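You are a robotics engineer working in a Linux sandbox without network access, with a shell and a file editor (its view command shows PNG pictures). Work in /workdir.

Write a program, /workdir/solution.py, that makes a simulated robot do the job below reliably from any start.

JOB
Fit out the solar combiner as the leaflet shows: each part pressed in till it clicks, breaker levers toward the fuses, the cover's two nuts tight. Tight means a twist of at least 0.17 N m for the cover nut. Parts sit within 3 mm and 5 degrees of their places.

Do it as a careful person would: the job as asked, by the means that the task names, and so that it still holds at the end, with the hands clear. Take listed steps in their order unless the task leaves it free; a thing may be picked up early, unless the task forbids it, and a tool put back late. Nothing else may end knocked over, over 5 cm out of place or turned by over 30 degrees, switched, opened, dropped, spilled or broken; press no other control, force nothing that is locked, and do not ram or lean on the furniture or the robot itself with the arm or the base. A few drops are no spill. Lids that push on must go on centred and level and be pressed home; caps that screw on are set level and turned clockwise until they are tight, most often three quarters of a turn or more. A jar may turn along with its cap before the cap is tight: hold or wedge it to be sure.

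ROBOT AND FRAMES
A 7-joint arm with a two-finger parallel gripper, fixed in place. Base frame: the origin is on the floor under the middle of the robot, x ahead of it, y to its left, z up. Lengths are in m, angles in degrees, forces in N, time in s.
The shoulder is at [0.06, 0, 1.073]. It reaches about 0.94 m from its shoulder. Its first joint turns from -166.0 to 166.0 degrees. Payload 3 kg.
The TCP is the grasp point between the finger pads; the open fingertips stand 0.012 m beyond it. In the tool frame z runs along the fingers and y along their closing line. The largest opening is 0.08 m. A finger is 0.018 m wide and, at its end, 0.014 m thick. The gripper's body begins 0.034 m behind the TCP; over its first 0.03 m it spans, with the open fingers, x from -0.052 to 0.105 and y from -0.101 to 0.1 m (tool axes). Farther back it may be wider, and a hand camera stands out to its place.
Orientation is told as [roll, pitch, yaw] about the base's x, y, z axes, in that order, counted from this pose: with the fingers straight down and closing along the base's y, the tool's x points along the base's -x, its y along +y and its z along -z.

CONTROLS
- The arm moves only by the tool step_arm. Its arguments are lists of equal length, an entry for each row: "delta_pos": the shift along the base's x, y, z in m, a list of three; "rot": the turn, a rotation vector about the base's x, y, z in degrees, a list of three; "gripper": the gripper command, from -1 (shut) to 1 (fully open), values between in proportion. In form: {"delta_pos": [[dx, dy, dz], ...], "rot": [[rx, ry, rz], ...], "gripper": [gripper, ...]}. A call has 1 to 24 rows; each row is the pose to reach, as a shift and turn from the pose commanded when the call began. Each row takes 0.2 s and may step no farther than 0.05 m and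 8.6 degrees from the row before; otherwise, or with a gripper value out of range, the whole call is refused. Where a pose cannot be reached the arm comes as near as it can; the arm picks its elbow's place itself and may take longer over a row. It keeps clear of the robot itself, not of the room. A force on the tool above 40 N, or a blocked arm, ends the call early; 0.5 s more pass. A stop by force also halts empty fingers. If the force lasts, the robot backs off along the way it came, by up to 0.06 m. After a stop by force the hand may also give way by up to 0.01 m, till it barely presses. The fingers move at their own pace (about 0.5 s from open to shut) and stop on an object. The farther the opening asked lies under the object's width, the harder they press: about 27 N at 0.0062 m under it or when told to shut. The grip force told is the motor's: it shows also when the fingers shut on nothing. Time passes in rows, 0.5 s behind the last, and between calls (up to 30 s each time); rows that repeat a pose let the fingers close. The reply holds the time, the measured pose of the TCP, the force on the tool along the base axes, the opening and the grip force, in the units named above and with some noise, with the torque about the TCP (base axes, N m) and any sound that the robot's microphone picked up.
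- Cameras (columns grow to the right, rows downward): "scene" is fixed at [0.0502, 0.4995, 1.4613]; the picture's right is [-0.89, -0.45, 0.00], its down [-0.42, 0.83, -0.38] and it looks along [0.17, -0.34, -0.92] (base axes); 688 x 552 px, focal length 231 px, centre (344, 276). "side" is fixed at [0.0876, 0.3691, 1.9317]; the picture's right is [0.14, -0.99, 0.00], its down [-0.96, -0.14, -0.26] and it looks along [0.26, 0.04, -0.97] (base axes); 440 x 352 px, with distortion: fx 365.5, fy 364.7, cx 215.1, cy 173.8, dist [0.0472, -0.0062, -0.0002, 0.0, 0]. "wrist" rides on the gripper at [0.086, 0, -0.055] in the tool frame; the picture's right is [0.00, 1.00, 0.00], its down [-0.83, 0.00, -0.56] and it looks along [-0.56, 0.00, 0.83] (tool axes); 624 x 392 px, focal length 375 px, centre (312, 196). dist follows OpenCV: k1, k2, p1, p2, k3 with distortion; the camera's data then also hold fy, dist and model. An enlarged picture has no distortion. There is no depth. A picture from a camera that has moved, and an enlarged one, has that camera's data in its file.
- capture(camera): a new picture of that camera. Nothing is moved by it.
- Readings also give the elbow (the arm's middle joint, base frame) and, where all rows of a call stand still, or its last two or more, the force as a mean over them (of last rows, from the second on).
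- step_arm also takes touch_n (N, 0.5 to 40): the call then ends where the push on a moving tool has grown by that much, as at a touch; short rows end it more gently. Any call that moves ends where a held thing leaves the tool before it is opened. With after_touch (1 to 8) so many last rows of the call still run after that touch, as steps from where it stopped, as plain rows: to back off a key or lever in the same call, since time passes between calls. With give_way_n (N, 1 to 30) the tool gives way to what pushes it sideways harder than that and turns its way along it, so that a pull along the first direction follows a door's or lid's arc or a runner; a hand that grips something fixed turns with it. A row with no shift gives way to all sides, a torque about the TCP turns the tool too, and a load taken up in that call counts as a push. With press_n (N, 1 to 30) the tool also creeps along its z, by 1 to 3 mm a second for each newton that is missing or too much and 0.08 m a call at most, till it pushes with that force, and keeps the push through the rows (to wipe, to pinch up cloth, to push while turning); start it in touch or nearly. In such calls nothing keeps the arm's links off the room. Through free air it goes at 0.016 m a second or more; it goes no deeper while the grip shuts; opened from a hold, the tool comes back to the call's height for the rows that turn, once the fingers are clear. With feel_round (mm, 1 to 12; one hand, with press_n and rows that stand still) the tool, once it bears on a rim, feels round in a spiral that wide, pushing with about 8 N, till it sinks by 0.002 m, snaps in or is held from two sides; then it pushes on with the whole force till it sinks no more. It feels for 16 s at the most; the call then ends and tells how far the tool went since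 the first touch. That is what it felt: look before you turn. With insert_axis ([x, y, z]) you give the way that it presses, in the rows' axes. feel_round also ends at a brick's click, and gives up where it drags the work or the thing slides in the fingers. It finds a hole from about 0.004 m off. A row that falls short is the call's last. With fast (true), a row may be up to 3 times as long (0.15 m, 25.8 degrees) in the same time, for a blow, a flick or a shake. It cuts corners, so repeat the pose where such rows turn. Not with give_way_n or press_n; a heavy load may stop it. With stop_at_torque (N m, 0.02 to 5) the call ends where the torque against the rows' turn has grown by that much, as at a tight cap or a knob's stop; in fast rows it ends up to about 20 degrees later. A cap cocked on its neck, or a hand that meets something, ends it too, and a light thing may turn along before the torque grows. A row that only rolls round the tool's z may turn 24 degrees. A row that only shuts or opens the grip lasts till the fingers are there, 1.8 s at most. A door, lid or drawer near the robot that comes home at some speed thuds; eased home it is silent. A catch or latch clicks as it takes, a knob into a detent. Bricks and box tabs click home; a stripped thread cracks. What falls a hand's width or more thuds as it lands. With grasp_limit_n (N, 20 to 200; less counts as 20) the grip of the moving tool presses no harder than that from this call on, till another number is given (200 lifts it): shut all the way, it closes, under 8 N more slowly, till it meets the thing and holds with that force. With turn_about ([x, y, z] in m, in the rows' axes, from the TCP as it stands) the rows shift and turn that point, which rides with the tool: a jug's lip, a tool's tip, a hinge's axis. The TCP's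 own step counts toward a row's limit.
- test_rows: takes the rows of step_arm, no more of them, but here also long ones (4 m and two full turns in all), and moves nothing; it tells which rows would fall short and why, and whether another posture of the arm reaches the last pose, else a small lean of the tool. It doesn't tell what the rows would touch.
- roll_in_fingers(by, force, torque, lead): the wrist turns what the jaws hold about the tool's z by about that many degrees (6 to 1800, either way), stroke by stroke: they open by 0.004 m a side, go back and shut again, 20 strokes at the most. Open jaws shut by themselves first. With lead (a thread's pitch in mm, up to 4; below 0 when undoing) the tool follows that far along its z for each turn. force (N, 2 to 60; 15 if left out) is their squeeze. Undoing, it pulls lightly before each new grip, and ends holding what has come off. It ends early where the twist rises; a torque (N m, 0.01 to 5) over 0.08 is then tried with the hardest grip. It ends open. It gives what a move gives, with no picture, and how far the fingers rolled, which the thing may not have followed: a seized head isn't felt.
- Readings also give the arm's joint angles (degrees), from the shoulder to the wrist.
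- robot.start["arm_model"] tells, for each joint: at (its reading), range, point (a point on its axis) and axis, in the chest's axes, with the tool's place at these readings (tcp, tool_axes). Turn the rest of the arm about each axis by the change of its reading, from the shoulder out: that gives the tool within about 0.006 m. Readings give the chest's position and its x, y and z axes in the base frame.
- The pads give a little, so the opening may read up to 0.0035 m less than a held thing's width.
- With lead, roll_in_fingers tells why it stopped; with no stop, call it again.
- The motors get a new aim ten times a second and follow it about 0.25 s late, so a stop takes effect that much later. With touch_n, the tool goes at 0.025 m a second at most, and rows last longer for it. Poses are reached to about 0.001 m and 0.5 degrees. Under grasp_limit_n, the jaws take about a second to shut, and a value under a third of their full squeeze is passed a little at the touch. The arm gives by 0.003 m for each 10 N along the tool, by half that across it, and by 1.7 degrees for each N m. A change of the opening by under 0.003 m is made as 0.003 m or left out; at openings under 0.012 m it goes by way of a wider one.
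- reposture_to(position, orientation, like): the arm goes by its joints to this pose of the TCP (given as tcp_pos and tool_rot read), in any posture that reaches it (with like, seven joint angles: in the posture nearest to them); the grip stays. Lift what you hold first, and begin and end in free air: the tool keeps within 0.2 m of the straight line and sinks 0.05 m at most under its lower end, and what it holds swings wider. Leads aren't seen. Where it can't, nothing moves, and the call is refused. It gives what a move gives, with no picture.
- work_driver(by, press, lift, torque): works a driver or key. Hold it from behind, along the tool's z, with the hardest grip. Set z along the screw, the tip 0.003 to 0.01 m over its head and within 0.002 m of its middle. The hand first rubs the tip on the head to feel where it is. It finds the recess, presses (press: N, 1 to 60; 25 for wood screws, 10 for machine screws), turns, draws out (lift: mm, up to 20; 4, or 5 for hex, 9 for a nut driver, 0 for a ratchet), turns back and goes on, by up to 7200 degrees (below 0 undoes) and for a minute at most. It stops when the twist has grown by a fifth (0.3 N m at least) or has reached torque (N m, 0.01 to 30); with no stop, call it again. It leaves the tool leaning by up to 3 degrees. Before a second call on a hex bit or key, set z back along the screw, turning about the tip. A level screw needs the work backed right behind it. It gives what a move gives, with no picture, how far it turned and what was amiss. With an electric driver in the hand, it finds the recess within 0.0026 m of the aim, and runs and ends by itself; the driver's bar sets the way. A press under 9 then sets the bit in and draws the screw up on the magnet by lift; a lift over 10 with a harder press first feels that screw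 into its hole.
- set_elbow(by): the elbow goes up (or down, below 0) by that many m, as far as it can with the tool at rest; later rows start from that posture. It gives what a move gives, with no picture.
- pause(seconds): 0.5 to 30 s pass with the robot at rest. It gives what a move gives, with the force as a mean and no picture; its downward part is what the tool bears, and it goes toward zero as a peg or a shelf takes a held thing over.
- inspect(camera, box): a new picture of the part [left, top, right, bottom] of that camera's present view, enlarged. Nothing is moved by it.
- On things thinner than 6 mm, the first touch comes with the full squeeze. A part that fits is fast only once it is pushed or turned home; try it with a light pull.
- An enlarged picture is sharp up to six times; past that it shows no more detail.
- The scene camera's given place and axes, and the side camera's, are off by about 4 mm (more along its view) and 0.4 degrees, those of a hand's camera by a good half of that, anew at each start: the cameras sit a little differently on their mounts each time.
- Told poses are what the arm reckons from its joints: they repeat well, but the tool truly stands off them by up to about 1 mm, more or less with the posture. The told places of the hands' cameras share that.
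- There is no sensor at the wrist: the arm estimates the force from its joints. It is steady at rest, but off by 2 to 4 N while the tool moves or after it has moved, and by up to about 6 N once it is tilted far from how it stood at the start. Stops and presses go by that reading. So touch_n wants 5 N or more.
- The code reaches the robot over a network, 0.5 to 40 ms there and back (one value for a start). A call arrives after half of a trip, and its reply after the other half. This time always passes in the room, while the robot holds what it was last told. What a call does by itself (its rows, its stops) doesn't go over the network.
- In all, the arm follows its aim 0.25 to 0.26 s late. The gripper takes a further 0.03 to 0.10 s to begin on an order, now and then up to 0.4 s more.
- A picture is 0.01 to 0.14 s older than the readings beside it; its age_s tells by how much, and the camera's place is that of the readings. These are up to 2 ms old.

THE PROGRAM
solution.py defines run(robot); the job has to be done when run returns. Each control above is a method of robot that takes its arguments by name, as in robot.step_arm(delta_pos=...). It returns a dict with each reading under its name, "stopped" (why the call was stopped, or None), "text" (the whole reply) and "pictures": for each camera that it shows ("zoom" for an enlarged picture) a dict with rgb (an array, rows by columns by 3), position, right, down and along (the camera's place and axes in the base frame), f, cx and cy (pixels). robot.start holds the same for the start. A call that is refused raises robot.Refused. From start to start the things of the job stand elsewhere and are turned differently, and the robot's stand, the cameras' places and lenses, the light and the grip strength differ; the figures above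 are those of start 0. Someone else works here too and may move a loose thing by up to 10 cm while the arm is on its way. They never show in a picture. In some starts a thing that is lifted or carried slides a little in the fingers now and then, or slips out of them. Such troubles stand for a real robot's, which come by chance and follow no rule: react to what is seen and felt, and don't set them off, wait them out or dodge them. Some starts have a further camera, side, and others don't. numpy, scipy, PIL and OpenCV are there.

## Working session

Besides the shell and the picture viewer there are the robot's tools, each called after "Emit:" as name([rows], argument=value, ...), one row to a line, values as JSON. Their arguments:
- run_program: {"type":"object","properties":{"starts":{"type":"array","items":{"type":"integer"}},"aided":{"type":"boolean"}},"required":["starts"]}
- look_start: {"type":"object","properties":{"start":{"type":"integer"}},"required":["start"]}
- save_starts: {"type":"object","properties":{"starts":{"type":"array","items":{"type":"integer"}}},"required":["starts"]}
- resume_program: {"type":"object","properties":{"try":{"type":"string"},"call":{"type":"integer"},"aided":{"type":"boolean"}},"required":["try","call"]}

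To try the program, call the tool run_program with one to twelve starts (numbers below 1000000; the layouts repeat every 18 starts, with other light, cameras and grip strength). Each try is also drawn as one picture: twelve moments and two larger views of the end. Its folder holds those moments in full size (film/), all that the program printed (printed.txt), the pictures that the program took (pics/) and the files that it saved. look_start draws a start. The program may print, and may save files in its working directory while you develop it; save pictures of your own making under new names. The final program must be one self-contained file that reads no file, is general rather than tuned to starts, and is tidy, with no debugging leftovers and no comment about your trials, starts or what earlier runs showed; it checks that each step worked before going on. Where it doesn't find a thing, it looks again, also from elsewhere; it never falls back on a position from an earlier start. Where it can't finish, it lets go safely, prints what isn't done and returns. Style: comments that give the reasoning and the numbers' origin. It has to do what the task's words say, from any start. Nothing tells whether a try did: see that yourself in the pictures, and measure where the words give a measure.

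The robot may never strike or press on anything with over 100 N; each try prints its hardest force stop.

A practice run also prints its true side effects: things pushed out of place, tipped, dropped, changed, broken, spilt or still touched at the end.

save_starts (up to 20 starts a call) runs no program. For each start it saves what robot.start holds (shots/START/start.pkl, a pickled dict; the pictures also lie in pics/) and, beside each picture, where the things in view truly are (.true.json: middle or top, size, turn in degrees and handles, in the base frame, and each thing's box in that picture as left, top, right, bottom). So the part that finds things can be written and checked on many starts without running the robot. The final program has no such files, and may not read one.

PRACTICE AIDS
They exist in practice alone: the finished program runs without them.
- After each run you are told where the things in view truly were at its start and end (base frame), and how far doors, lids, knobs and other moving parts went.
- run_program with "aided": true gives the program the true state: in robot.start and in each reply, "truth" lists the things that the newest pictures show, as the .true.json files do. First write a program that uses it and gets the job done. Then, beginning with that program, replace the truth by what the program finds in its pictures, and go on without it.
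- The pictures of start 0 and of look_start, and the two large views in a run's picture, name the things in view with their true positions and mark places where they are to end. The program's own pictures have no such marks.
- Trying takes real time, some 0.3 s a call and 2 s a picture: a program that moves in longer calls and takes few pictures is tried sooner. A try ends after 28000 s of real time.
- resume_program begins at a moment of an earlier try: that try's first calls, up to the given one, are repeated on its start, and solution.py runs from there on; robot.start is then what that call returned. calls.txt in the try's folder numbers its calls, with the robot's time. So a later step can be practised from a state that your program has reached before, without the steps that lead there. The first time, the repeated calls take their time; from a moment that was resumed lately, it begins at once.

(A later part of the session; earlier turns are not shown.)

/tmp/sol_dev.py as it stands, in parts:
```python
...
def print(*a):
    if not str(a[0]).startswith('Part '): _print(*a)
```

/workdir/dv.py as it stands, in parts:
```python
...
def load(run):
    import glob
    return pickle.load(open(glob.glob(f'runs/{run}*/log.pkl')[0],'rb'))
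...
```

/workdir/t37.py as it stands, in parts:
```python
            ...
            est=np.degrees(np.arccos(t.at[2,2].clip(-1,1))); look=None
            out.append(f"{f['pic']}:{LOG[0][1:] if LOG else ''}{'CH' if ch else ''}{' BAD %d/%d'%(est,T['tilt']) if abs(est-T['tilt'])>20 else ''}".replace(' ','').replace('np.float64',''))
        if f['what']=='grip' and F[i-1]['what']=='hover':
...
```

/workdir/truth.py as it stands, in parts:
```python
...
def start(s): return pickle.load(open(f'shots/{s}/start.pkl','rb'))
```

Emit:
resume_program(try="037_start101", call=248)

```text
start 101: the program ran to its end; ended at 443 s after 6 calls; force stops 0; side effects: comb breaker1 is still touched; comb breaker2 is still touched; picture: runs/039_start101/film.png
truly, at the start (base frame, m): clear cover middle [0.676, -0.212, 0.787], turned 77.0 degrees; blue string fuse middle [0.549, 0.483, 0.755], turned -87.0 degrees; yellow string fuse middle [0.551, 0.443, 0.755], turned -87.0 degrees; yellow string fuse middle [0.556, 0.363, 0.755], turned -87.0 degrees; blue string fuse middle [0.553, 0.403, 0.755], turned -87.0 degrees; fuse guard middle [0.799, 0.414, 0.766], turned -133.0 degrees; red surge plug middle [0.458, 0.531, 0.749], turned 139.0 degrees; circuit breaker middle [0.451, -0.072, 0.777], turned -90.0 degrees; green surge plug middle [0.644, 0.584, 0.749], turned -102.0 degrees; circuit breaker middle [0.472, -0.189, 0.777], turned -89.0 degrees; red surge plug middle [0.665, 0.329, 0.749], turned -179.0 degrees; circuit breaker middle [0.479, -0.234, 0.777], turned -83.0 degrees; comb bar middle [0.749, 0.278, 0.746], turned 11.0 degrees; cover nut middle [0.451, 0.459, 0.752], turned 170.0 degrees; cover nut middle [0.481, 0.402,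 0.752], turned -77.0 degrees
truly, at the end (base frame, m): clear cover middle [0.676, -0.212, 0.787], turned 77.0 degrees; blue string fuse middle [0.549, 0.483, 0.755], turned -87.0 degrees; yellow string fuse middle [0.551, 0.443, 0.755], turned -87.0 degrees; yellow string fuse middle [0.556, 0.363, 0.755], turned -87.0 degrees; blue string fuse middle [0.553, 0.403, 0.755], turned -87.0 degrees; fuse guard middle [0.799, 0.414, 0.766], turned -133.0 degrees; red surge plug middle [0.65, 0.129, 0.783], turned 90.0 degrees; circuit breaker middle [0.65, 0.081, 0.793], turned -90.0 degrees; green surge plug middle [0.65, 0.149, 0.783], turned -90.0 degrees; circuit breaker middle [0.65, 0.06, 0.793], turned -90.0 degrees; red surge plug middle [0.65, 0.172, 0.783], turned 90.0 degrees; circuit breaker middle [0.65, 0.038, 0.794], turned -90.0 degrees; comb bar middle [0.749, 0.278, 0.746], turned 11.0 degrees; cover nut middle [0.451, 0.459, 0.752], turned 170.0 degrees; cover nut middle [0.481, 0.402, 0.752], turned -77.0 degrees; leaflet middle [0.919, 0.101, 0.873], turned -91.0 degrees
[0.6479, 0.0396, 0.8185] [-2.2, 0.4, 91.0] [0.9, -9.6, 6.6] [-0.21, -0.22, -1.07] 0.0445 ['the tool went since the first touch: [-0.0026, 0.0014, 0.0002]']
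[0.648, 0.0398, 0.8185] [-2.1, 0.5, 91.0] [1.2, -9.5, 6.5] [-0.23, -0.21, -1.06] 0.0445 []
[0.648, 0.0398, 0.8185] [-2.1, 0.5, 91.0] [1.4, -9.5, 6.6] [-0.24, -0.16, -1.06] 0.0445 []
[0.648, 0.0399, 0.8184] [-2.0, 0.6, 91.0] [4.4, -9.0, 6.2] [-0.22, 0.03, -1.2] 0.0445 []
[0.6478, 0.0399, 0.8185] [-2.1, 0.6, 91.0] [3.4, -8.7, 6.2] [-0.21, -0.07, -1.16] 0.0445 []
[0.6458, 0.045, 0.8141] [-1.5, -0.1, 93.5] [0.1, -2.0, 1.7] [0.05, -0.19, 0.15] 0.0552 []
[0.6457, 0.0451, 0.8141] [-1.5, -0.1, 93.6] [0.0, -2.1, 1.6] [0.06, -0.19, 0.15] 0.0552 []
```

```bash
cd /workdir && cat > solution.py <<'EOF'
import numpy as np
def run(robot):
    def show(r):
        ex=[l for l in r['text'].split('\n') if l.startswith(('heard','stopped','the tool'))]
        print(r['tcp_pos'],r['tool_rot'],r['ft_force'],r['moment'],r['width'],ex); return r
    r=show(robot.start)
    z=lambda n,g=-1:dict(delta_pos=[[0,0,0]]*n,rot=[[0,0,0]]*n,gripper=[g]*n)
    free=np.array([-2.0,-0.3,-1.2,-0.05,-0.13,0.0])
    for i in range(4):
        d=np.r_[r['ft_force'],r['moment']]-free
        r=show(robot.step_arm(delta_pos=[(d[:3]*0.0002).tolist()],rot=[d[3:].tolist()],gripper=[-1]))
    show(robot.step_arm(**z(2,0.375)))
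    show(robot.step_arm(**z(2,0.375)))
EOF
```

```text
(no output)
```

Emit:
resume_program(try="037_start101", call=248)

```text
start 101: the program ran to its end; ended at 440 s after 6 calls; force stops 0; side effects: none; picture: runs/040_start101/film.png
truly, at the start (base frame, m): clear cover middle [0.676, -0.212, 0.787], turned 77.0 degrees; blue string fuse middle [0.549, 0.483, 0.755], turned -87.0 degrees; yellow string fuse middle [0.551, 0.443, 0.755], turned -87.0 degrees; yellow string fuse middle [0.556, 0.363, 0.755], turned -87.0 degrees; blue string fuse middle [0.553, 0.403, 0.755], turned -87.0 degrees; fuse guard middle [0.799, 0.414, 0.766], turned -133.0 degrees; red surge plug middle [0.458, 0.531, 0.749], turned 139.0 degrees; circuit breaker middle [0.451, -0.072, 0.777], turned -90.0 degrees; green surge plug middle [0.644, 0.584, 0.749], turned -102.0 degrees; circuit breaker middle [0.472, -0.189, 0.777], turned -89.0 degrees; red surge plug middle [0.665, 0.329, 0.749], turned -179.0 degrees; circuit breaker middle [0.479, -0.234, 0.777], turned -83.0 degrees; comb bar middle [0.749, 0.278, 0.746], turned 11.0 degrees; cover nut middle [0.451, 0.459, 0.752], turned 170.0 degrees; cover nut middle [0.481, 0.402, 0.752], turned -77.0 degrees
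truly, at the end (base frame, m): clear cover middle [0.676, -0.212, 0.787], turned 77.0 degrees; blue string fuse middle [0.549, 0.483, 0.755], turned -87.0 degrees; yellow string fuse middle [0.551, 0.443, 0.755], turned -87.0 degrees; yellow string fuse middle [0.556, 0.363, 0.755], turned -87.0 degrees; blue string fuse middle [0.553, 0.403, 0.755], turned -87.0 degrees; fuse guard middle [0.799, 0.414, 0.766], turned -133.0 degrees; red surge plug middle [0.65, 0.129, 0.783], turned 90.0 degrees; circuit breaker middle [0.65, 0.081, 0.793], turned -90.0 degrees; green surge plug middle [0.65, 0.149, 0.783], turned -90.0 degrees; circuit breaker middle [0.65, 0.059, 0.793], turned -90.0 degrees; red surge plug middle [0.65, 0.172, 0.783], turned 90.0 degrees; circuit breaker middle [0.65, 0.038, 0.794], turned -90.0 degrees; comb bar middle [0.749, 0.278, 0.746], turned 11.0 degrees; cover nut middle [0.451, 0.459, 0.752], turned 170.0 degrees; cover nut middle [0.481, 0.402, 0.752], turned -77.0 degrees; leaflet middle [0.919, 0.101, 0.873], turned -91.0 degrees
[0.6479, 0.0396, 0.8185] [-2.2, 0.4, 91.0] [0.9, -9.6, 6.6] [-0.21, -0.22, -1.07] 0.0445 ['the tool went since the first touch: [-0.0026, 0.0014, 0.0002]']
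[0.648, 0.04, 0.8185] [-2.1, 0.8, 91.0] [0.8, -6.4, 2.7] [-0.17, -0.34, -0.68] 0.0445 []
[0.6479, 0.0399, 0.8185] [-2.1, 0.7, 91.0] [1.6, -5.0, 3.0] [-0.07, -0.13, -0.42] 0.0445 []
[0.6479, 0.0397, 0.8185] [-2.1, 0.5, 91.0] [0.4, -4.0, 1.4] [-0.02, -0.17, -0.17] 0.0445 []
[0.648, 0.0397, 0.8184] [-2.0, 0.4, 91.0] [0.3, -3.0, -0.2] [0.04, -0.18, -0.18] 0.0445 []
[0.647, 0.0403, 0.817] [-2.0, 0.4, 91.5] [-0.2, -0.6, -1.1] [-0.06, 0.06, 0.07] 0.0546 []
[0.6471, 0.0403, 0.8171] [-2.0, 0.4, 91.5] [-0.2, -0.7, -1.0] [-0.04, 0.07, 0.06] 0.0546 []
```

```bash
cd /workdir && cp /tmp/sol_dev.py solution.py; awk '/^## =====/{f=($3==0)} f' runs/037_start94/trace.txt | sed 's/np.float64//g' | cut -c1-330 | head -42
```

```text
## ===== 0 red plug 109
[20] t58.4  (16, [74.6, 465.1, -198.9])  z0.901 F[1.5, -0.4, 0.5] M[-0.02, 0.17, 0.14] w0.0799 g0.1  || p[0.7885, 0.2368, 0.901] r[-0.1, -12.1, 17.9] j[38, 47, -27, 82, 26, 45, -14]
[21] capture pic 9
## examined red plug [((0.68), 'true-est [1.2, -2.1, -0.0] z 0.749 tilt 90')]
[22] inspect pic 10
## top 0.05 [0.37 0.38 0.4 ]
## move red plug 21 20 45 False from [-161.0, 174.0, 9.0]
[23] t68.5  (20, [51.1, 9.4, -32.6])  z0.8681 F[-0.2, 0.6, 0.9] M[-0.07, 0.06, 0.04] w0.0709 g0.0  || p[0.8398, 0.2464, 0.8681] r[-0.2, 11.0, 155.3] j[24, 63, -9, 53, 1, 57, -136]
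[24] t71.0  (10, [20.3, 3.3, -38.1])  z0.8295 F[1.2, 0.8, -0.8] M[-0.16, 0.18, 0.12] w0.0709 g0.1  || p[0.8605, 0.2493, 0.8295] r[0.2, 20.0, -149.9] j[11, 64, 9, 59, -4, 37, -193]
[25] capture pic 11
## hover ((0.72), '[-0.7, -0.0, -0.4][0.2, 1.6, 0.0]', 'true-est [0.7, -1.2, -0.4] z 0.749 tilt 90')
[26] t74.7  (15, [10.6, 6.6, -73.3]) {'touch_n': 8} z0.757 F[1.1, 1.0, -0.8] M[-0.16, -0.11, 0.12] w0.0709 g0.1  || p[0.8703, 0.2562, 0.757] r[-0.2, 19.9, -150.3] j[13, 80, 9, 41, -5, 40, -193]
[27] t76.1  (1, [0.0, 0.0, 0.0])  z0.7569 F[1.0, 0.6, -0.7] M[-0.13, -0.13, 0.11] w0.0475 g39.0  || p[0.8704, 0.256, 0.7569] r[-0.1, 19.9, -150.3] j[13, 80, 9, 41, -5, 40, -193]
[28] t77.4  (3, [-3.0, -1.7, 24.7])  z0.7813 F[1.0, -1.7, -1.1] M[0.15, 0.06, 0.1] w0.0475 g38.6  || p[0.8677, 0.2532, 0.7813] r[-0.2, 19.9, -150.4] j[12, 74, 9, 49, -5, 38, -193]
[29] capture pic 12
## grip 0.31 0.8 SLID [-0.8, -2.2, -0.0][-10.1, 4.2, 4.2] true-est [0.6, 0.3, 0.5] z 0.774 tilt 90
[30] t82.9  (20, [-176.3, -9.3, 118.2])  z0.8994 F[0.7, 0.6, -0.5] M[-0.12, 0.07, -0.12] w0.0475 g39.2  || p[0.6918, 0.2447, 0.8994] r[0.2, 2.8, 82.8] j[43, 37, -25, 95, 16, 54, -70]
[31] t87.4  (20, [10.4, 55.0, -81.8])  z0.8173 F[1.4, 1.5, -1.4] M[-0.24, 0.0, 0.21] w0.0475 g39.1  || p[0.7013, 0.2993, 0.8173] r[3.7, 21.0, -48.6] j[43, 54, -31, 80, 52, 65, 43]
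[32] t89.1  (5, [7.1, 11.4, -29.7])  z0.7877 F[0.9, 0.6, -1.4] M[-0.16, -0.04, 0.08] w0.0475 g38.8  || p[0.709, 0.311, 0.7877] r[3.7, 24.4, -68.7] j[44, 57, -30, 82, 62, 57, 55]
[33] capture pic 13
## grip 0.81 0.81  [1.9, -0.0, 0.0][0.3, -3.0, -1.5] true-est [1.4, -0.3, 0.3] z 0.781 tilt 86
[34] t90.1  (2, [-0.7, 0.1, -10.8])  z0.777 F[2.3, 0.3, -1.4] M[-0.04, 0.13, 0.19] w0.0475 g39.1  || p[0.7092, 0.3116, 0.777] r[3.3, 21.3, -68.7] j[45, 58, -30, 82, 60, 56, 57]
[35] t93.2  (19, [-0.9, -0.5, -37.1]) {'touch_n': 6} z0.7581 F[1.1, 0.1, 0.5] M[-0.24, 0.1, 0.24] w0.0475 g38.2 ["stopped in row 13: the force on the tool changed by as much as was asked; the commanded pose now lies on the row's line, as far along as the tool got"] || p[0.7079, 0.3115, 0.7581] r[3.3, 21.3, -68.7] j[44, 60, -29, 
[36] t94.1  (1, [0.0, 0.0, 0.0])  z0.758 F[1.3, 0.4, -0.1] M[-0.19, 0.1, 0.26] w0.0554 g0.1  || p[0.7079, 0.3115, 0.758] r[3.3, 21.3, -68.7] j[44, 60, -29, 81, 61, 55, 56]
[37] t95.7  (5, [0.0, 0.0, 60.0])  z0.8182 F[0.2, 0.1, 0.5] M[-0.22, 0.05, 0.2] w0.0554 g0.1  || p[0.7077, 0.3108, 0.8182] r[3.3, 21.3, -68.7] j[46, 53, -31, 84, 58, 58, 59]
[38] t99.2  (11, [-90.4, 69.4, 81.6])  z0.8998 F[1.0, -0.6, -0.1] M[0.1, 0.06, 0.06] w0.0799 g0.1  || p[0.6172, 0.381, 0.8998] r[-0.1, -12.1, -33.0] j[77, 42, -46, 101, 25, 46, 56]
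[39] t100.5 set_elbow  {'by': 0.15} z0.8994 F[1.7, 0.7, -0.2] M[-0.08, 0.05, 0.06] w0.0799 g0.0 ['out of reach, approached as far as the arm can: row 1'] || p[0.6172, 0.3809, 0.8994] r[-0.2, -12.2, -33.1] j[58, 34, -24, 102, 3, 43, 69]
[40] capture pic 14
## examined red plug [((0.84), 'true-est [-0.2, -0.8, 0.2] z 0.749 tilt 90')]
[41] inspect pic 15
## top 0.9 [0.28 0.3  0.96]
## move red plug -20 70 45 False from [-219.0, -10.0, 9.0]
[42] t103.7  (6, [64.9, -24.0, -69.8])  z0.8296 F[0.8, -0.7, -0.7] M[-0.03, 0.06, 0.02] w0.067 g0.1  || p[0.6826, 0.3558, 0.8296] r[0.1, -20.0, -59.9] j[57, 53, -30, 84, 5, 50, 94]
[43] capture pic 16
## hover ((0.89), '[-0.3, 0.1, 0.5][0.0, -0.2, 0.2]', 'true-est [0.3, -0.4, -0.3] z 0.749 tilt 90')
## top 0.92 [0.28 0.31 0.97]
[44] t107.3  (15, [5.7, -9.6, -73.4]) {'touch_n': 8} z0.7562 F[-0.6, -1.5, -1.0] M[-0.01, -0.02, 0.23] w0.067 g0.1  || p[0.6884, 0.3464, 0.7562] r[0.1, -19.9, -59.9] j[54, 61, -28, 80, 6, 45, 94]
[45] t108.8  (1, [0.0, 0.0, 0.0])  z0.7558 F[-0.7, -1.4, -0.3] M[-0.01, -0.01, 0.26] w0.0443 g39.1  || p[0.6882, 0.3466, 0.7558] r[0.1, -19.9, -59.8] j[54, 61, -28, 80, 6, 45, 94]
[46] t110.1  (4, [-1.8, 3.0, 24.7])  z0.7802 F[0.0, 0.3, 0.1] M[-0.09, -0.05, 0.0] w0.0443 g39.3  || p[0.6859, 0.35, 0.7802] r[0.1, -19.9, -59.9] j[55, 58, -28, 82, 6, 46, 94]
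[47] capture pic 17
## grip 0.83 0.83  [-0.2, 0.0, -0.5][0.0, -0.4, 0.1] true-est [0.8, -0.2, -0.8] z 0.773 tilt 90
[48] t115.0  (20, [-33.2, -34.3, 41.1])  z0.8226 F[-0.4, -0.3, -0.3] M[-0.21, -0.07, 0.33] w0.0443 g39.2  || p[0.6532, 0.3151, 0.8226] r[-0.1, 22.0, 59.7] j[28, 51, 4, 75, -14, 74, -22]
```

```bash
cd /workdir && sed -n 1,235p src/i_plan.py
```

```text
# ---------------------------------------------------------------- planning

# Leans of the hand at a pick. Close to the bench, the block beside the fingers allows 55 degrees one way and the
# camera 35 the other way; 40 mm higher up it is 70 and 45. A lean at the pick and the opposite one at the
# set-down make the quarter turn that stands a lying part up.
LEANS = (0, -10, 10, -20, 20, -30, 30, -35, -40, 40, 50, 55, 60, 70)
SET_DOWN_LEANS = (-46, 72)
HOVER = 0.075  # far enough off for the camera to have the part in the middle of its picture
ROOM = 4 * MM  # least clearance of the hand; the fingers' places are known better, and need 1 mm
TRAVEL_ROOM = 0.018  # rows are 0.04 m apart, so nothing fits unnoticed between two of them


class Grasp:
    """grip: the part's pose in the tool frame. before: the same before the closing jaws have turned it square.

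    widths: the part's between the pads, when it is square and before that.
    opening: that of the fingers on their way to it. way: the direction, in the tool frame, from which they come.
    """

    def __init__(self, grip, before, widths, opening, way, cost):
        self.grip, self.before, self.opening, self.way, self.cost = grip, before, opening, way, cost
        self.width, self.across = widths
        self.taken = grip  # the pose that measurements start from, so that their errors do not add up
        self.slid = False

    def tool(self, at):
        return at @ inverse(self.grip)


def lean_of(tool):
    return float(np.degrees(np.arctan2(tool[2, 0], -tool[2, 2])))


def tool_across(point, line):
    """The pose with the pads' middle at a point, closing along a line, and as upright as that allows."""
    down = line * line[2] - UP
    down /= np.linalg.norm(down)
    return pose(point, np.c_[np.cross(line, down), line, down])


def above_bench(tool, tips, others, point):
    """Draws a grasp back until the hand clears the bench and these other shapes.

    A flat thing is thus held above the point aimed at. Returns None unless the pads reach 4 mm past it.
    """
    back = -tool_across(point, tool[:3, 1])[:3, 2]
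    while ((point - apply(tool, [(x, 0, FINGERTIP) for x in both(9 * MM)])) @ back).max() > 4 * MM:
        rooms = [lowest(tips, tool), lowest(BODY, tool) - MM] + [gap(tips, tool, *other) for other in others]
        lack = 1.3 * MM - min(rooms)
        if lack < 0:
            return tool
        tool = pose(max(lack, 0.1 * MM) * back) @ tool
    return None


class Planner:
    """Chooses grasps, resting places on the way, viewpoints and paths."""

    def __init__(self, chain, bench):
        self.chain, self.bench = chain, bench
        # The robot's own column, which the hand must not lean into.
        self.column = (Shape([round_bar(260, (0, 1250))], solid_edges=False), shift(*chain.shoulder[:2]))
        self.ground = [apply(bench.box, corner)[:2] for corner in BOX.corners]  # points known to be on the bench
        self.barred = []  # poses of the hand at which a grasp or a push has failed
        self.pushed = []  # where a thing lay and which way it was pushed; if it is still there, that did not help

    def obstacles(self, besides=None):
        return self.bench.obstacles(besides) + [self.column]

    def is_barred(self, tool):
        return any(np.less(apart(tool, other), (6 * MM, 13)).all() for other in self.barred)

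    def inland(self, points):
        """How far points lie inside the stretch between things that are known to be on the bench."""
        self.ground += [t.middle[:2] for t in self.bench.things if t.sure]
        hull = ConvexHull(self.ground)
        self.ground = list(hull.points[hull.vertices])
        return -(np.asarray(points)[:, :2] @ hull.equations[:, :2].T + hull.equations[:, 2]).max(1)

    @staticmethod
    def room(tool, opening, obstacles, enough=-1.0):
        """The hand's clearance from these obstacles. Gives up once it is less than `enough`."""
        least = 1.0
        for shape, spare in ((fingers(opening), ROOM - MM), (BODY, 0.0)):
            for other in obstacles:
                least = min(least, gap(shape, tool, *other) + spare)
                if least < enough:
                    return least
        return least

    def strain(self, tool, obstacles):
        """How near the arm is to the ends of its travel (0 to 1); None if it cannot hold this pose."""
        joints = self.chain.solve(tool)
        if joints is None:
            return None
        _, points, _ = self.chain.forward(joints)
        forearm = np.linspace(points[5], points[3], 8)  # a link about 0.06 m in radius
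        if forearm[:, 2].min() < TABLE_Z + 0.08 or any(shape.distance(apply(inverse(at), forearm)).min() < 0.068
                                                      for shape, at in obstacles if shape is not self.column[0]):
            return None
        spare = np.minimum(joints - self.chain.low, self.chain.high - joints)
        # A wrist that is bent back with the forearm rolled may turn over on its way through straight.
        bent_back = ramp(joints[5], 15, -5) * (1 + 2 * ramp(abs(joints[4]), 30, 70))
        return float(ramp(spare[4:].min(), 30, 5) + bent_back + 3.5 * ramp(joints[3] - STRAIGHT_ELBOW, 30, 9))

    def rate(self, tools, width, margins, obstacles):
        """Cost and opening for passing through these poses with the fingers as open as fits; None if none does."""
        for margin in margins:
            opening, room = min(OPEN, width + 2 * margin * MM), 1.0
            for tool in tools:
                room = min(room, self.room(tool, opening, obstacles, ROOM))
                if room < ROOM:
                    break
            else:
                strains = [self.strain(tool, obstacles) for tool in (tools[0], tools[-1])]
                if None in strains:
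                    return None
                return max(strains) + ramp(room, 15 * MM, ROOM) + (1 - margin / margins[0]), opening
        return None

    def grasps(self, kind, lying, obstacles, goal, leans=SET_DOWN_LEANS, tight=False):
        """The ten best ways to take a thing, best first.

        Only those count that leave the hand's lean within `leans` once the thing lies like `goal`.
        tight: also those with little room, and with the hand turned from square, as far things may need.
        """
        obstacles = self.bench.near(lying, obstacles, 0.45)
        beneath = [other for other in obstacles if gap(kind.bulk, lying, *other) < 2 * MM]
        skews = (0, -10, 10, -20, 20, -28, 28)[:(3 if kind.round else 7) if tight else 1]
        asides = (0, -4, 4) if tight and kind.round else (0,)  # mm off its middle, to keep off a wall beside it
        ways = sorted((abs(lean) / 25 + abs(skew) / 7 + abs(aside) / 3 + (0 if kind.round else rank / 4),
                       rank, skew, aside, side, lean) for rank, skew, aside, side, lean in itertools.product(
                          range(len(kind.holds)), skews, asides, both(1), range(-45, 71, 5) if tight else LEANS))
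        found = []
        for cost, rank, skew, aside, side, lean in ways:
            line, width, point = kind.holds[rank]
            # What the 18 mm wide pads have to span:
            across = width / np.cos(np.radians(skew)) + 0.018 * abs(np.tan(np.radians(skew)))
            if abs(lying[2, :3] @ line) > 0.7 or across > OPEN - 5 * MM:
                continue
            point, tips = apply(lying, point), fingers(width + 8 * MM)
            at = pose(point) @ turn('z', skew) @ pose(-point) @ lying
            tool = tool_across(point, side * at[:3, :3] @ line) @ shift(aside * MM)
            tool = tool @ turn('y', lean) @ shift(z=-PAD_MIDDLE)
            onward = goal @ inverse(at)
            then = onward @ tool
            if abs(then[2, 1]) > 0.3 or not leans[0] < lean_of(then) < leans[1] or self.chain.too_far(tool):
                continue
            tool = above_bench(tool, tips, beneath + [(kind.bulk, at)], point)
            if tool is not None and lowest(kind.bulk, goal) < MM:  # it is to be laid on the bench again
                then = above_bench(onward @ tool, tips, [], apply(onward, point))
                tool = None if then is None else inverse(onward) @ then
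            if (tool is None or gap(BODY, tool, kind.bulk, lying) < ROOM
                    or self.room(tool, across + 5 * MM, obstacles, ROOM) < ROOM
                    or self.is_barred(tool)):
                continue
            for back in (1, 0, 9) if lean else (1,):  # from above, along the fingers, or between the two
                way = tool[2, :3] - back * UP
                way /= np.linalg.norm(way)
                rated = self.rate([tool @ pose(by * way) for by in (0, 0.02, 0.045, HOVER)], across,
                                  (11, 7, 4, 2.5) if tight else (11, 7, 4), obstacles)
                if rated and all(gap(fingers(rated[1]), tool @ pose(by * MM * way), kind.bulk, lying) > 1.9 * MM
                                 for by in (4, 10, 16, 24)):  # a shoulder of the thing itself may be in the way
                    found.append(Grasp(inverse(tool) @ at, inverse(tool) @ lying, (width, across), rated[1], way,
                                       cost + rated[0]))
                    break
            if len(found) == 16:
                break
        return sorted(found, key=lambda grasp: grasp.cost)[:10]

    def effort(self, thing, more=(), at=None):
        """How awkward a thing is to take, with some more obstacles about or from another pose."""
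        at = thing.kind.squared(thing.at if at is None else at)
        for tight in (False, True):
            grasps = self.grasps(thing.kind, at, self.obstacles(thing) + list(more), at, tight=tight)
            if grasps:
                return grasps[0].cost + 2 * tight
        return np.inf

    def putting(self, grasp, goal, obstacles):
        """Cost and opening for letting go of the part at `goal`; None if the hand cannot."""
        tool = grasp.tool(goal)
        if lowest(BODY, tool) < 2 * MM or lowest(fingers(grasp.width), tool) < 0.5 * MM:
            return None
        if self.room(tool, grasp.width, obstacles, ROOM) < ROOM:
            return None
        rated = self.rate([raised(tool, by) for by in (0, 0.03, 0.07)], grasp.width, (5, 3, 1.6), obstacles)
        return rated and (rated[0] + abs(lean_of(tool)) / 25, rated[1])

    def free_spots(self, kind, near, obstacles, count=10):
        """Places to put a thing down: roomy, in easy reach, and well away from the bench's edge."""
        grid = np.array(list(itertools.product(range(*BENCH_X, 15), range(*BENCH_Y, 15), [5]))) * MM
        spots = apply(self.bench.box, grid)
        spots = spots[self.inland(spots) > 0.02]
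        room = np.min([shape.distance(apply(inverse(at), spots)) for shape, at in obstacles], axis=0)
        room -= np.hypot(*np.sort(kind.bulk.high - kind.bulk.low)[1:]) / 2
        reach = np.linalg.norm(spots[:, :2] - self.chain.shoulder[:2], axis=1)
        cost = (4 * ramp(room, 0.09, 0) + 4 * np.linalg.norm(spots - near, axis=1)
                + 3 * ramp(reach, 0.62, 0.80) + 3 * ramp(reach, 0.45, 0.30))
        chosen = []
        for k in np.argsort(cost):
            if room[k] > 5 * MM and all(np.linalg.norm(spots[k] - other) > 0.07 for other in chosen):
                chosen.append(np.r_[spots[k, :2], TABLE_Z])
                if len(chosen) == count:
                    break
        return chosen

    def lay_down(self, kind, grasp, wish):
        """Where a held part can be put on the bench, as level as may be, and best the same way up as `wish`."""
        obstacles = self.obstacles()
        spots = self.free_spots(kind, wish[:3, 3], obstacles, 4)

        def cost(lean):
            at = tool_pose((0, 0, 0), 0, lean) @ grasp.grip
            level = kind.levelled(at, 0)
            return apart(at, level)[1] / 4 + 3 * (level[2, :3] @ wish[2, :3] < 0.7)

        for lean, spot in itertools.product(sorted(range(-45, 71, 3), key=cost), spots):
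            options = []
            for yaw in range(0, 360, 30):
                goal = kind.resting(pose(axes=(tool_pose(spot, yaw, lean) @ grasp.grip)[:3, :3]), spot, 0)
                goal = raised(goal, max(0.0, MM - lowest(fingers(grasp.width), grasp.tool(goal))))
                rated = self.putting(grasp, goal, self.bench.near(goal, obstacles, 0.45))
                options += [(rated[0], goal)] if rated else []
            if options:
                return min(options, key=lambda option: option[0])[1]
        raise Trouble(f'there is no room to put the {kind.name} down')

    def next_move(self, thing, step, avoiding=None):
        """How to take a thing and where to put it: in its seat if one move can do that, else on the bench,
        standing up or lying, so that the next move or the one after it can.

        avoiding: more obstacles for the later moves. The thing then goes to another place on the bench first.
```

```bash
cd /workdir && cat src/b_kin.py
```

```text
# ---------------------------------------------------------------- kinematics

STRAIGHT_ELBOW = 27.0  # the fourth joint's reading


class Chain:
    """The arm's joints as robot.start tells them; used to plan what can be reached."""

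    def __init__(self, start):
        model = start['arm_model']
        chest = pose(start['chest position'], np.array(start['chest axes']).T)
        self.zero = np.array(model['at'], float)
        self.low, self.high = np.array(model['range'], float).T
        self.points = apply(chest, model['point'])
        self.axes = np.array(model['axis']) @ chest[:3, :3].T
        self.axes /= np.linalg.norm(self.axes, axis=1)[:, None]
        self.tool = chest @ pose(model['tcp'], Rotation.from_matrix(np.array(model['tool_axes']).T).as_matrix())
        self.shoulder = self.points[0]
        self.skew = np.array([np.cross(np.eye(3), a) for a in self.axes])

    def forward(self, joints):
        """The tool's pose, and a point on and the axis of each joint."""
        angle = np.radians(joints - self.zero)[:, None, None]
        turns = np.eye(3) + np.sin(angle) * self.skew + (1 - np.cos(angle)) * (self.skew @ self.skew)
        axes, position = np.eye(3), np.zeros(3)
        points, lines = np.empty((7, 3)), np.empty((7, 3))
        for k in range(7):
            points[k], lines[k] = axes @ self.points[k] + position, axes @ self.axes[k]
            axes = axes @ turns[k]
            position = points[k] - axes @ self.points[k]
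        return pose(position, axes) @ self.tool, points, lines

    def bearing(self, p):
        return heading(p[:3, 3] - self.shoulder)

    def winding(self, tool):
        """The hand's yaw, counted so that its changes are turns which keep the last joint in range."""
        bearing = self.bearing(tool)
        return bearing + wrap(tool_yaw(tool) - bearing - 45) + 45

    def too_far(self, goal):
        """The stretched arm spans 0.72 m; its last joint lies 0.088 m beyond that and 0.21 m behind the TCP."""
        return np.linalg.norm(goal[:3, 3] - 0.21 * goal[:3, 2] - self.shoulder) > 0.81

    def solve(self, goal, spare=6.0, wrist=55.0):
        """Joint angles for a pose, elbow up and `spare` degrees inside each limit, or None."""
        bearing = self.bearing(goal)
        roll = wrap(bearing - tool_yaw(goal) + 45) - 45  # the last joint's range is centred on -45
        joints = np.array([bearing, 25, 0, 100, 0, wrist, roll], float)
        low, high = self.low + spare, self.high - spare
        low[3] = STRAIGHT_ELBOW + 9
        low[2], high[2] = -20.0, 20.0  # the elbow is to stay up
        for _ in range(0 if self.too_far(goal) else 16):
            now, points, lines = self.forward(joints)
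            miss = np.r_[goal[:3, 3] - now[:3, 3], 0.3 * np.radians(turn_between(now, goal))]
            if np.linalg.norm(miss) < 3e-4:
                return joints
            jacobian = np.r_[np.cross(lines, now[:3, 3] - points).T, 0.3 * lines.T]
            jacobian[:, 2] *= 0.3  # swing the elbow sideways only where that is needed
            damping = min(2e-4, 1e-6 + miss @ miss)  # eased near the goal, or a straight wrist would take long
            step = jacobian.T @ np.linalg.solve(jacobian @ jacobian.T + damping * np.eye(6), miss)
            step[2] *= 0.3
            step = np.degrees(step)
            joints = np.clip(joints + step * min(1.0, 25 / np.abs(step).max()), low, high)
        return self.solve(goal, spare, -15.0) if wrist > 0 and joints[5] < 10 else None  # try the wrist bent back

    def stiff_wristed(self, joints, targets):
        """Poses by which the TCP gets to these points, one after the other, by the first four joints alone."""
        poses = [self.forward(joints)[0]]
        for target in targets:
            for _ in range(25):
                now, points, lines = self.forward(joints)
                miss = target - now[:3, 3]
                if np.linalg.norm(miss) < 0.01:
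                    break
                jacobian = np.cross(lines[:4], now[:3, 3] - points[:4]).T
                stride = miss * min(1.0, 0.02 / np.linalg.norm(miss))
                step = np.degrees(np.linalg.lstsq(jacobian, stride, rcond=0.05)[0])
                eased = np.clip(joints, self.low + 8, self.high - 8) - joints  # joints at their ends come off them
                joints = joints + np.r_[step * min(1.0, 5 / np.abs(step).sum()), 0, 0, 0] + np.clip(eased, -1, 1)
                joints = np.clip(joints, self.low, self.high)
                poses.append(self.forward(joints)[0])
        return poses

    def arc(self, start, goal):
        """Poses along a swing round the shoulder, turning the hand the way that keeps its last joint in range."""
        def polar(p):
            out = p[:3, 3] - self.shoulder
            bearing, yaw = heading(out), self.winding(p)
            tilt = Rotation.from_matrix((turn('z', -yaw) @ p @ FINGERS_DOWN)[:3, :3]).as_rotvec()
            return np.r_[np.hypot(*out[:2]), bearing, p[2, 3], yaw - bearing, tilt]

        a, b = polar(start), polar(goal)
        distance, angle = apart(start, goal)
        for count in itertools.count(max(1, int(distance / 0.04), int(max(angle, abs(b[1] + b[3] - a[1] - a[3])) / 7))):
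            poses = []
            for k in range(count + 1):
                radius, bearing, z, yaw, *tilt = a + (b - a) * k / count
                poses.append(shift(*self.shoulder[:2], z) @ turn('z', bearing) @ shift(radius)
                             @ turn('z', yaw) @ twist(np.r_[0, 0, 0, tilt]) @ FINGERS_DOWN)
            if (np.max([apart(p, q) for p, q in zip(poses, poses[1:])], axis=0) < (0.04, 7.0)).all():
                return poses[1:]
```

```bash
cd /workdir && awk '/^## =====/{f=($3==0)} f' runs/037_start94/trace.txt | sed 's/np.float64//g' | grep -B4 -A1 "TROUBLE" | cut -c1-420 | head -30; sed -n '/def exposure/,$p' src/i_plan.py
```

```text
[59] t132.9  (4, [0.0, -0.0, 25.0])  z0.8106 F[-0.5, 0.6, 0.2] M[-0.2, -0.2, 0.04] w0.0446 g39.0  || p[0.7005, 0.3271, 0.8106] r[0.1, -0.1, 119.4] j[14, 51, 16, 83, -16, 49, -84]
[60] capture pic 20
## grip 0.86 0.86  [0.0, 0.6, 0.5][0.5, -0.3, 0.2] true-est [1.4, 0.3, 0.9] z 0.793 tilt 0
[61] t136.2  (12, [49.9, -154.3, 28.4])  z0.8435 F[-0.7, 0.6, -1.6] M[-0.16, -0.12, 0.03] w0.0446 g38.8 ['out of reach, approached as far as the arm can: row 7 (row 7: the arm is stretched; short by 0.025 m and 3.0 degrees)'] || p[0.8427, 0.1919, 0.8435] r[0.4, -0.4, 92.9] j[11, 78, 10, 26, -10, 77, -77]
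## TROUBLE the hand stopped 25 mm and 3 degrees short
[62] t137.9  (2, [-7.8, -1.9, 20.0])  z0.8629 F[1.4, 1.0, -0.6] M[-0.16, 0.09, 0.01] w0.0446 g39.1  || p[0.8348, 0.1892, 0.8629] r[0.3, -0.4, 92.9] j[11, 66, 6, 45, -5, 70, -78]
--
[78] t168.8  (4, [0.1, -0.1, 25.0])  z0.8111 F[1.4, 0.1, -2.1] M[-0.05, 0.06, 0.06] w0.0446 g39.5  || p[0.702, 0.3261, 0.8111] r[0.3, -0.1, 60.0] j[23, 49, 4, 83, -4, 48, -31]
[79] capture pic 26
## grip 0.83 0.83  [0.7, 0.2, 0.3][0.3, -2.2, 0.1] true-est [1.4, -1.1, -0.4] z 0.792 tilt 0
[80] t171.6  (11, [48.7, -154.2, 28.0])  z0.8409 F[1.7, 0.2, -0.6] M[-0.14, 0.11, 0.18] w0.0446 g39.0 ['out of reach, approached as far as the arm can: row 7 (row 7: the arm is stretched; short by 0.019 m and 2.0 degrees)'] || p[0.8462, 0.186, 0.8409] r[0.2, -2.1, 87.3] j[11, 80, 7, 23, -5, 77, -74]
## TROUBLE the hand stopped 19 mm and 3 degrees short
[81] t172.5  (2, [-7.9, -1.9, 20.0])  z0.8614 F[0.6, 0.6, -1.3] M[-0.1, -0.06, 0.01] w0.0446 g39.6  || p[0.8381, 0.1845, 0.8614] r[0.2, -2.1, 87.8] j[11, 66, 4, 45, -1, 69, -75]
--
[97] t202.8  (3, [0.1, -0.1, 25.0])  z0.8101 F[1.2, -0.3, -0.3] M[0.0, 0.08, -0.03] w0.0446 g38.9  || p[0.7009, 0.3262, 0.8101] r[0.3, -0.1, 60.1] j[26, 49, 1, 83, -1, 48, -33]
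[98] capture pic 32
## grip 0.83 0.83  [0.7, -0.0, 0.8][0.3, -2.5, -0.2] true-est [1.7, -0.9, 0.1] z 0.792 tilt 0
[99] t205.5  (11, [50.0, -154.5, 28.5])  z0.8402 F[1.0, 0.7, -1.0] M[-0.15, 0.08, 0.11] w0.0446 g39.3 ['out of reach, approached as far as the arm can: row 7 (row 7: the arm is stretched; short by 0.019 m and 2.0 degrees)'] || p[0.8469, 0.1858, 0.8402] r[0.2, -2.3, 87.4] j[11, 77, 5, 28, -2, 75, -74]
## TROUBLE the hand stopped 19 mm and 3 degrees short
[100] t206.5  (2, [-7.9, -1.9, 20.0])  z0.8618 F[1.0, 0.1, -0.4] M[-0.13, 0.04, 0.15] w0.0446 g39.0  || p[0.8395, 0.1834, 0.8618] r[0.1, -2.4, 87.8] j[10, 66, 5, 45, -2, 69, -74]
--
[116] t236.7  (4, [0.1, 0.1, 25.0])  z0.8101 F[0.0, -0.8, -0.4] M[-0.08, 0.02, 0.07] w0.0446 g39.1  || p[0.7003, 0.3263, 0.8101] r[0.2, 0.3, 59.0] j[27, 49, 0, 83, 0, 48, -32]
[117] capture pic 38
## grip 0.84 0.84  [-0.9, 0.2, 0.9][0.3, 0.4, 0.2] true-est [1.8, -0.6, -0.0] z 0.792 tilt 0
[118] t239.4  (12, [50.4, -153.8, 28.4])  z0.842 F[1.0, 0.6, 0.0] M[-0.16, -0.01, 0.21] w0.0 g26.9 ['out of reach, approached as far as the arm can: row 7 (row 7: the arm is stretched; short by 0.025 m and 3.0 degrees)', 'stopped in row 7: the held thing left the tool; the commanded pose is now the measured one'] || p[0.8432, 0.1918, 0.842] r[0.0, 0.5, 86.7] j[13, 79, 4, 24, -4, 77, -72]
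## TROUBLE the part slipped out of the fingers
## LOST at [-86.0, 133.0, 57.0]
    def exposure(self, rows, shape, grip):
        """A part should not be carried high, near the bench's edge, or over the box; least of all over its side bays,
        which are too narrow for the open fingers."""
        loads = [p @ grip for p in rows]
        total = 0.0
        for at, inland in zip(loads, self.inland([apply(at, shape.middle) for at in loads])):
            spread = np.abs(apply(inverse(self.bench.box) @ at, shape.corners)[:, :2])
            over = ramp((spread - BOX_HALF).max(1).min(), 0.02, 0) * (1 + ramp(spread[:, 0].max(), 0.06, 0.08))
            total += (1 + 3 * over + 4 * ramp(inland, 0.02, -0.04)) * (0.04 + lowest(shape, at))
        return total

    def detours(self, shape, start, goal):
        """Ways round the box for a part, each as the poses to pass. It crosses one of the walls abreast of the end
        of its way that lies inside; it comes to there directly, or round that wall's corner."""
        box = self.bench.box
        inner, outer = sorted((start, goal), key=lambda at: np.linalg.norm((at - box)[:2, 3]))
        corners, yonder = apply(inverse(box) @ inner, shape.corners), np.sign(apply(inverse(box), outer[:3, 3]))

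        def beyond(k, side):
            return box[:3, k] * side * (BOX_HALF[k] + 0.025 - (side * corners[:, k]).min())

        for k, side in itertools.product((0, 1), both(1)):
            gate = pose(beyond(k, side)) @ inner
            corner = pose(beyond(1 - k, yonder[1 - k])) @ gate
            yield [gate]
            yield [gate, corner] if inner is start else [corner, gate]
```

```bash
cd /workdir && sed -n '/def path/,/def exposure/p' src/i_plan.py; sed -n '/def viewpoint/,/^$/p' src/i_plan.py | head -40; python3 - <<'EOF'
import pickle,numpy as np
s=pickle.load(open('shots/0/start.pkl','rb'))
print(s['arm_model']['range'])
EOF
```

```text
    def path(self, start, goal, opening, load=None):
        """A swing round the shoulder that rises over what is in the way. load: (shape, grip).

        A load is carried no higher than need be. The empty hand keeps above the tallest loose thing,
        since it is also used to look for things whose places are not known.
        """
        obstacles, chain = self.obstacles(), self.chain
        floor = 0.01 if load or np.linalg.norm((start - goal)[:2, 3]) < 0.06 else 0.09

        def free_height(tool):
            while tool[2, 3] < TABLE_Z + 0.42:
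                shapes = [(BODY, tool), (fingers(opening), tool)] + ([(load[0], tool @ load[1])] if load else [])
                room = min(min(lowest(*own) - floor, *(gap(*own, *other) for other in obstacles)) for own in shapes)
                if room > TRAVEL_ROOM:
                    break
                tool = raised(tool, max(TRAVEL_ROOM - room, 6 * MM))
            return tool[2, 3]

        def route(*stops):
            """The rows by way of these poses, and whether the arm can follow them."""
            swing = [start] + [p for a, b in zip((start, *stops), (*stops, goal)) for p in chain.arc(a, b)]
            heights = np.pad([free_height(p) for p in swing], 1, mode='edge')
            heights = np.max([heights[:-2], heights[1:-1], heights[2:]], axis=0)
            heights = np.minimum(np.maximum.accumulate(heights), np.maximum.accumulate(heights[::-1])[::-1])
            corners = [start] + [at_height(p, z) for p, z in zip(swing, heights)] + [goal]
            rows = [p for a, b in zip(corners, corners[1:]) if not np.allclose(a, b, atol=1e-4)
                    for p in Arm.line(a, b, 0.045, 8)]
            return rows + [goal], all(chain.solve(p, spare=2.0) is not None for p in corners[2:-2:2])

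        routes = [route()]
        if load and any(self.bench.in_box(p[:3, 3]) for p in routes[0][0]):  # it may be better to go round
            for stops in self.detours(load[0], start @ load[1], goal @ load[1]):
                routes.append(route(*(stop @ inverse(load[1]) for stop in stops)))
        possible = [rows for rows, within_reach in routes if within_reach]
        if possible:
            return min(possible, key=lambda rows: self.exposure(rows, *load)) if load else possible[0]
        # Where the arm cannot follow the direct way, it goes by way of an upright hand in easy reach.
        direct = chain.arc(start, goal)
        middle = direct[len(direct) // 2]
        out = shift(*chain.shoulder[:2], middle[2, 3]) @ turn('z', chain.bearing(middle))
        for reach in (0.65, 0.55):
            rows, within_reach = route(tool_pose((out @ shift(reach))[:3, 3], tool_yaw(middle)))
            if within_reach:
                break
        return rows

    def exposure(self, rows, shape, grip):
    def viewpoint(self, target, distance, prefer):
        """A pose within reach from which the camera sees `target` from well above. prefer: rates the camera's place."""
        bearing, obstacles, options = heading(target - self.chain.shoulder), self.obstacles(), []
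        for lean, swing in itertools.product((24, 12, 0, -12, -24), range(-90, 181, 30)):
            tool = Arm.viewpoint(target, bearing + swing, distance, lean)
            cost = abs(lean - 18) / 30 + abs(swing) / 150 - prefer((tool @ CAMERA)[:3, 3])
            options.append((cost, tool))
        for _, tool in sorted(options, key=lambda option: option[0]):
            if self.room(tool, OPEN, obstacles) > 0.02 and self.strain(tool, obstacles) is not None:
                return tool
        return None

[[-164.0, 164.0], [-99.0, 99.0], [-164.0, 164.0], [6.0, 174.0], [-164.0, 164.0], [-33.0, 179.0], [-209.0, 119.0]]
```

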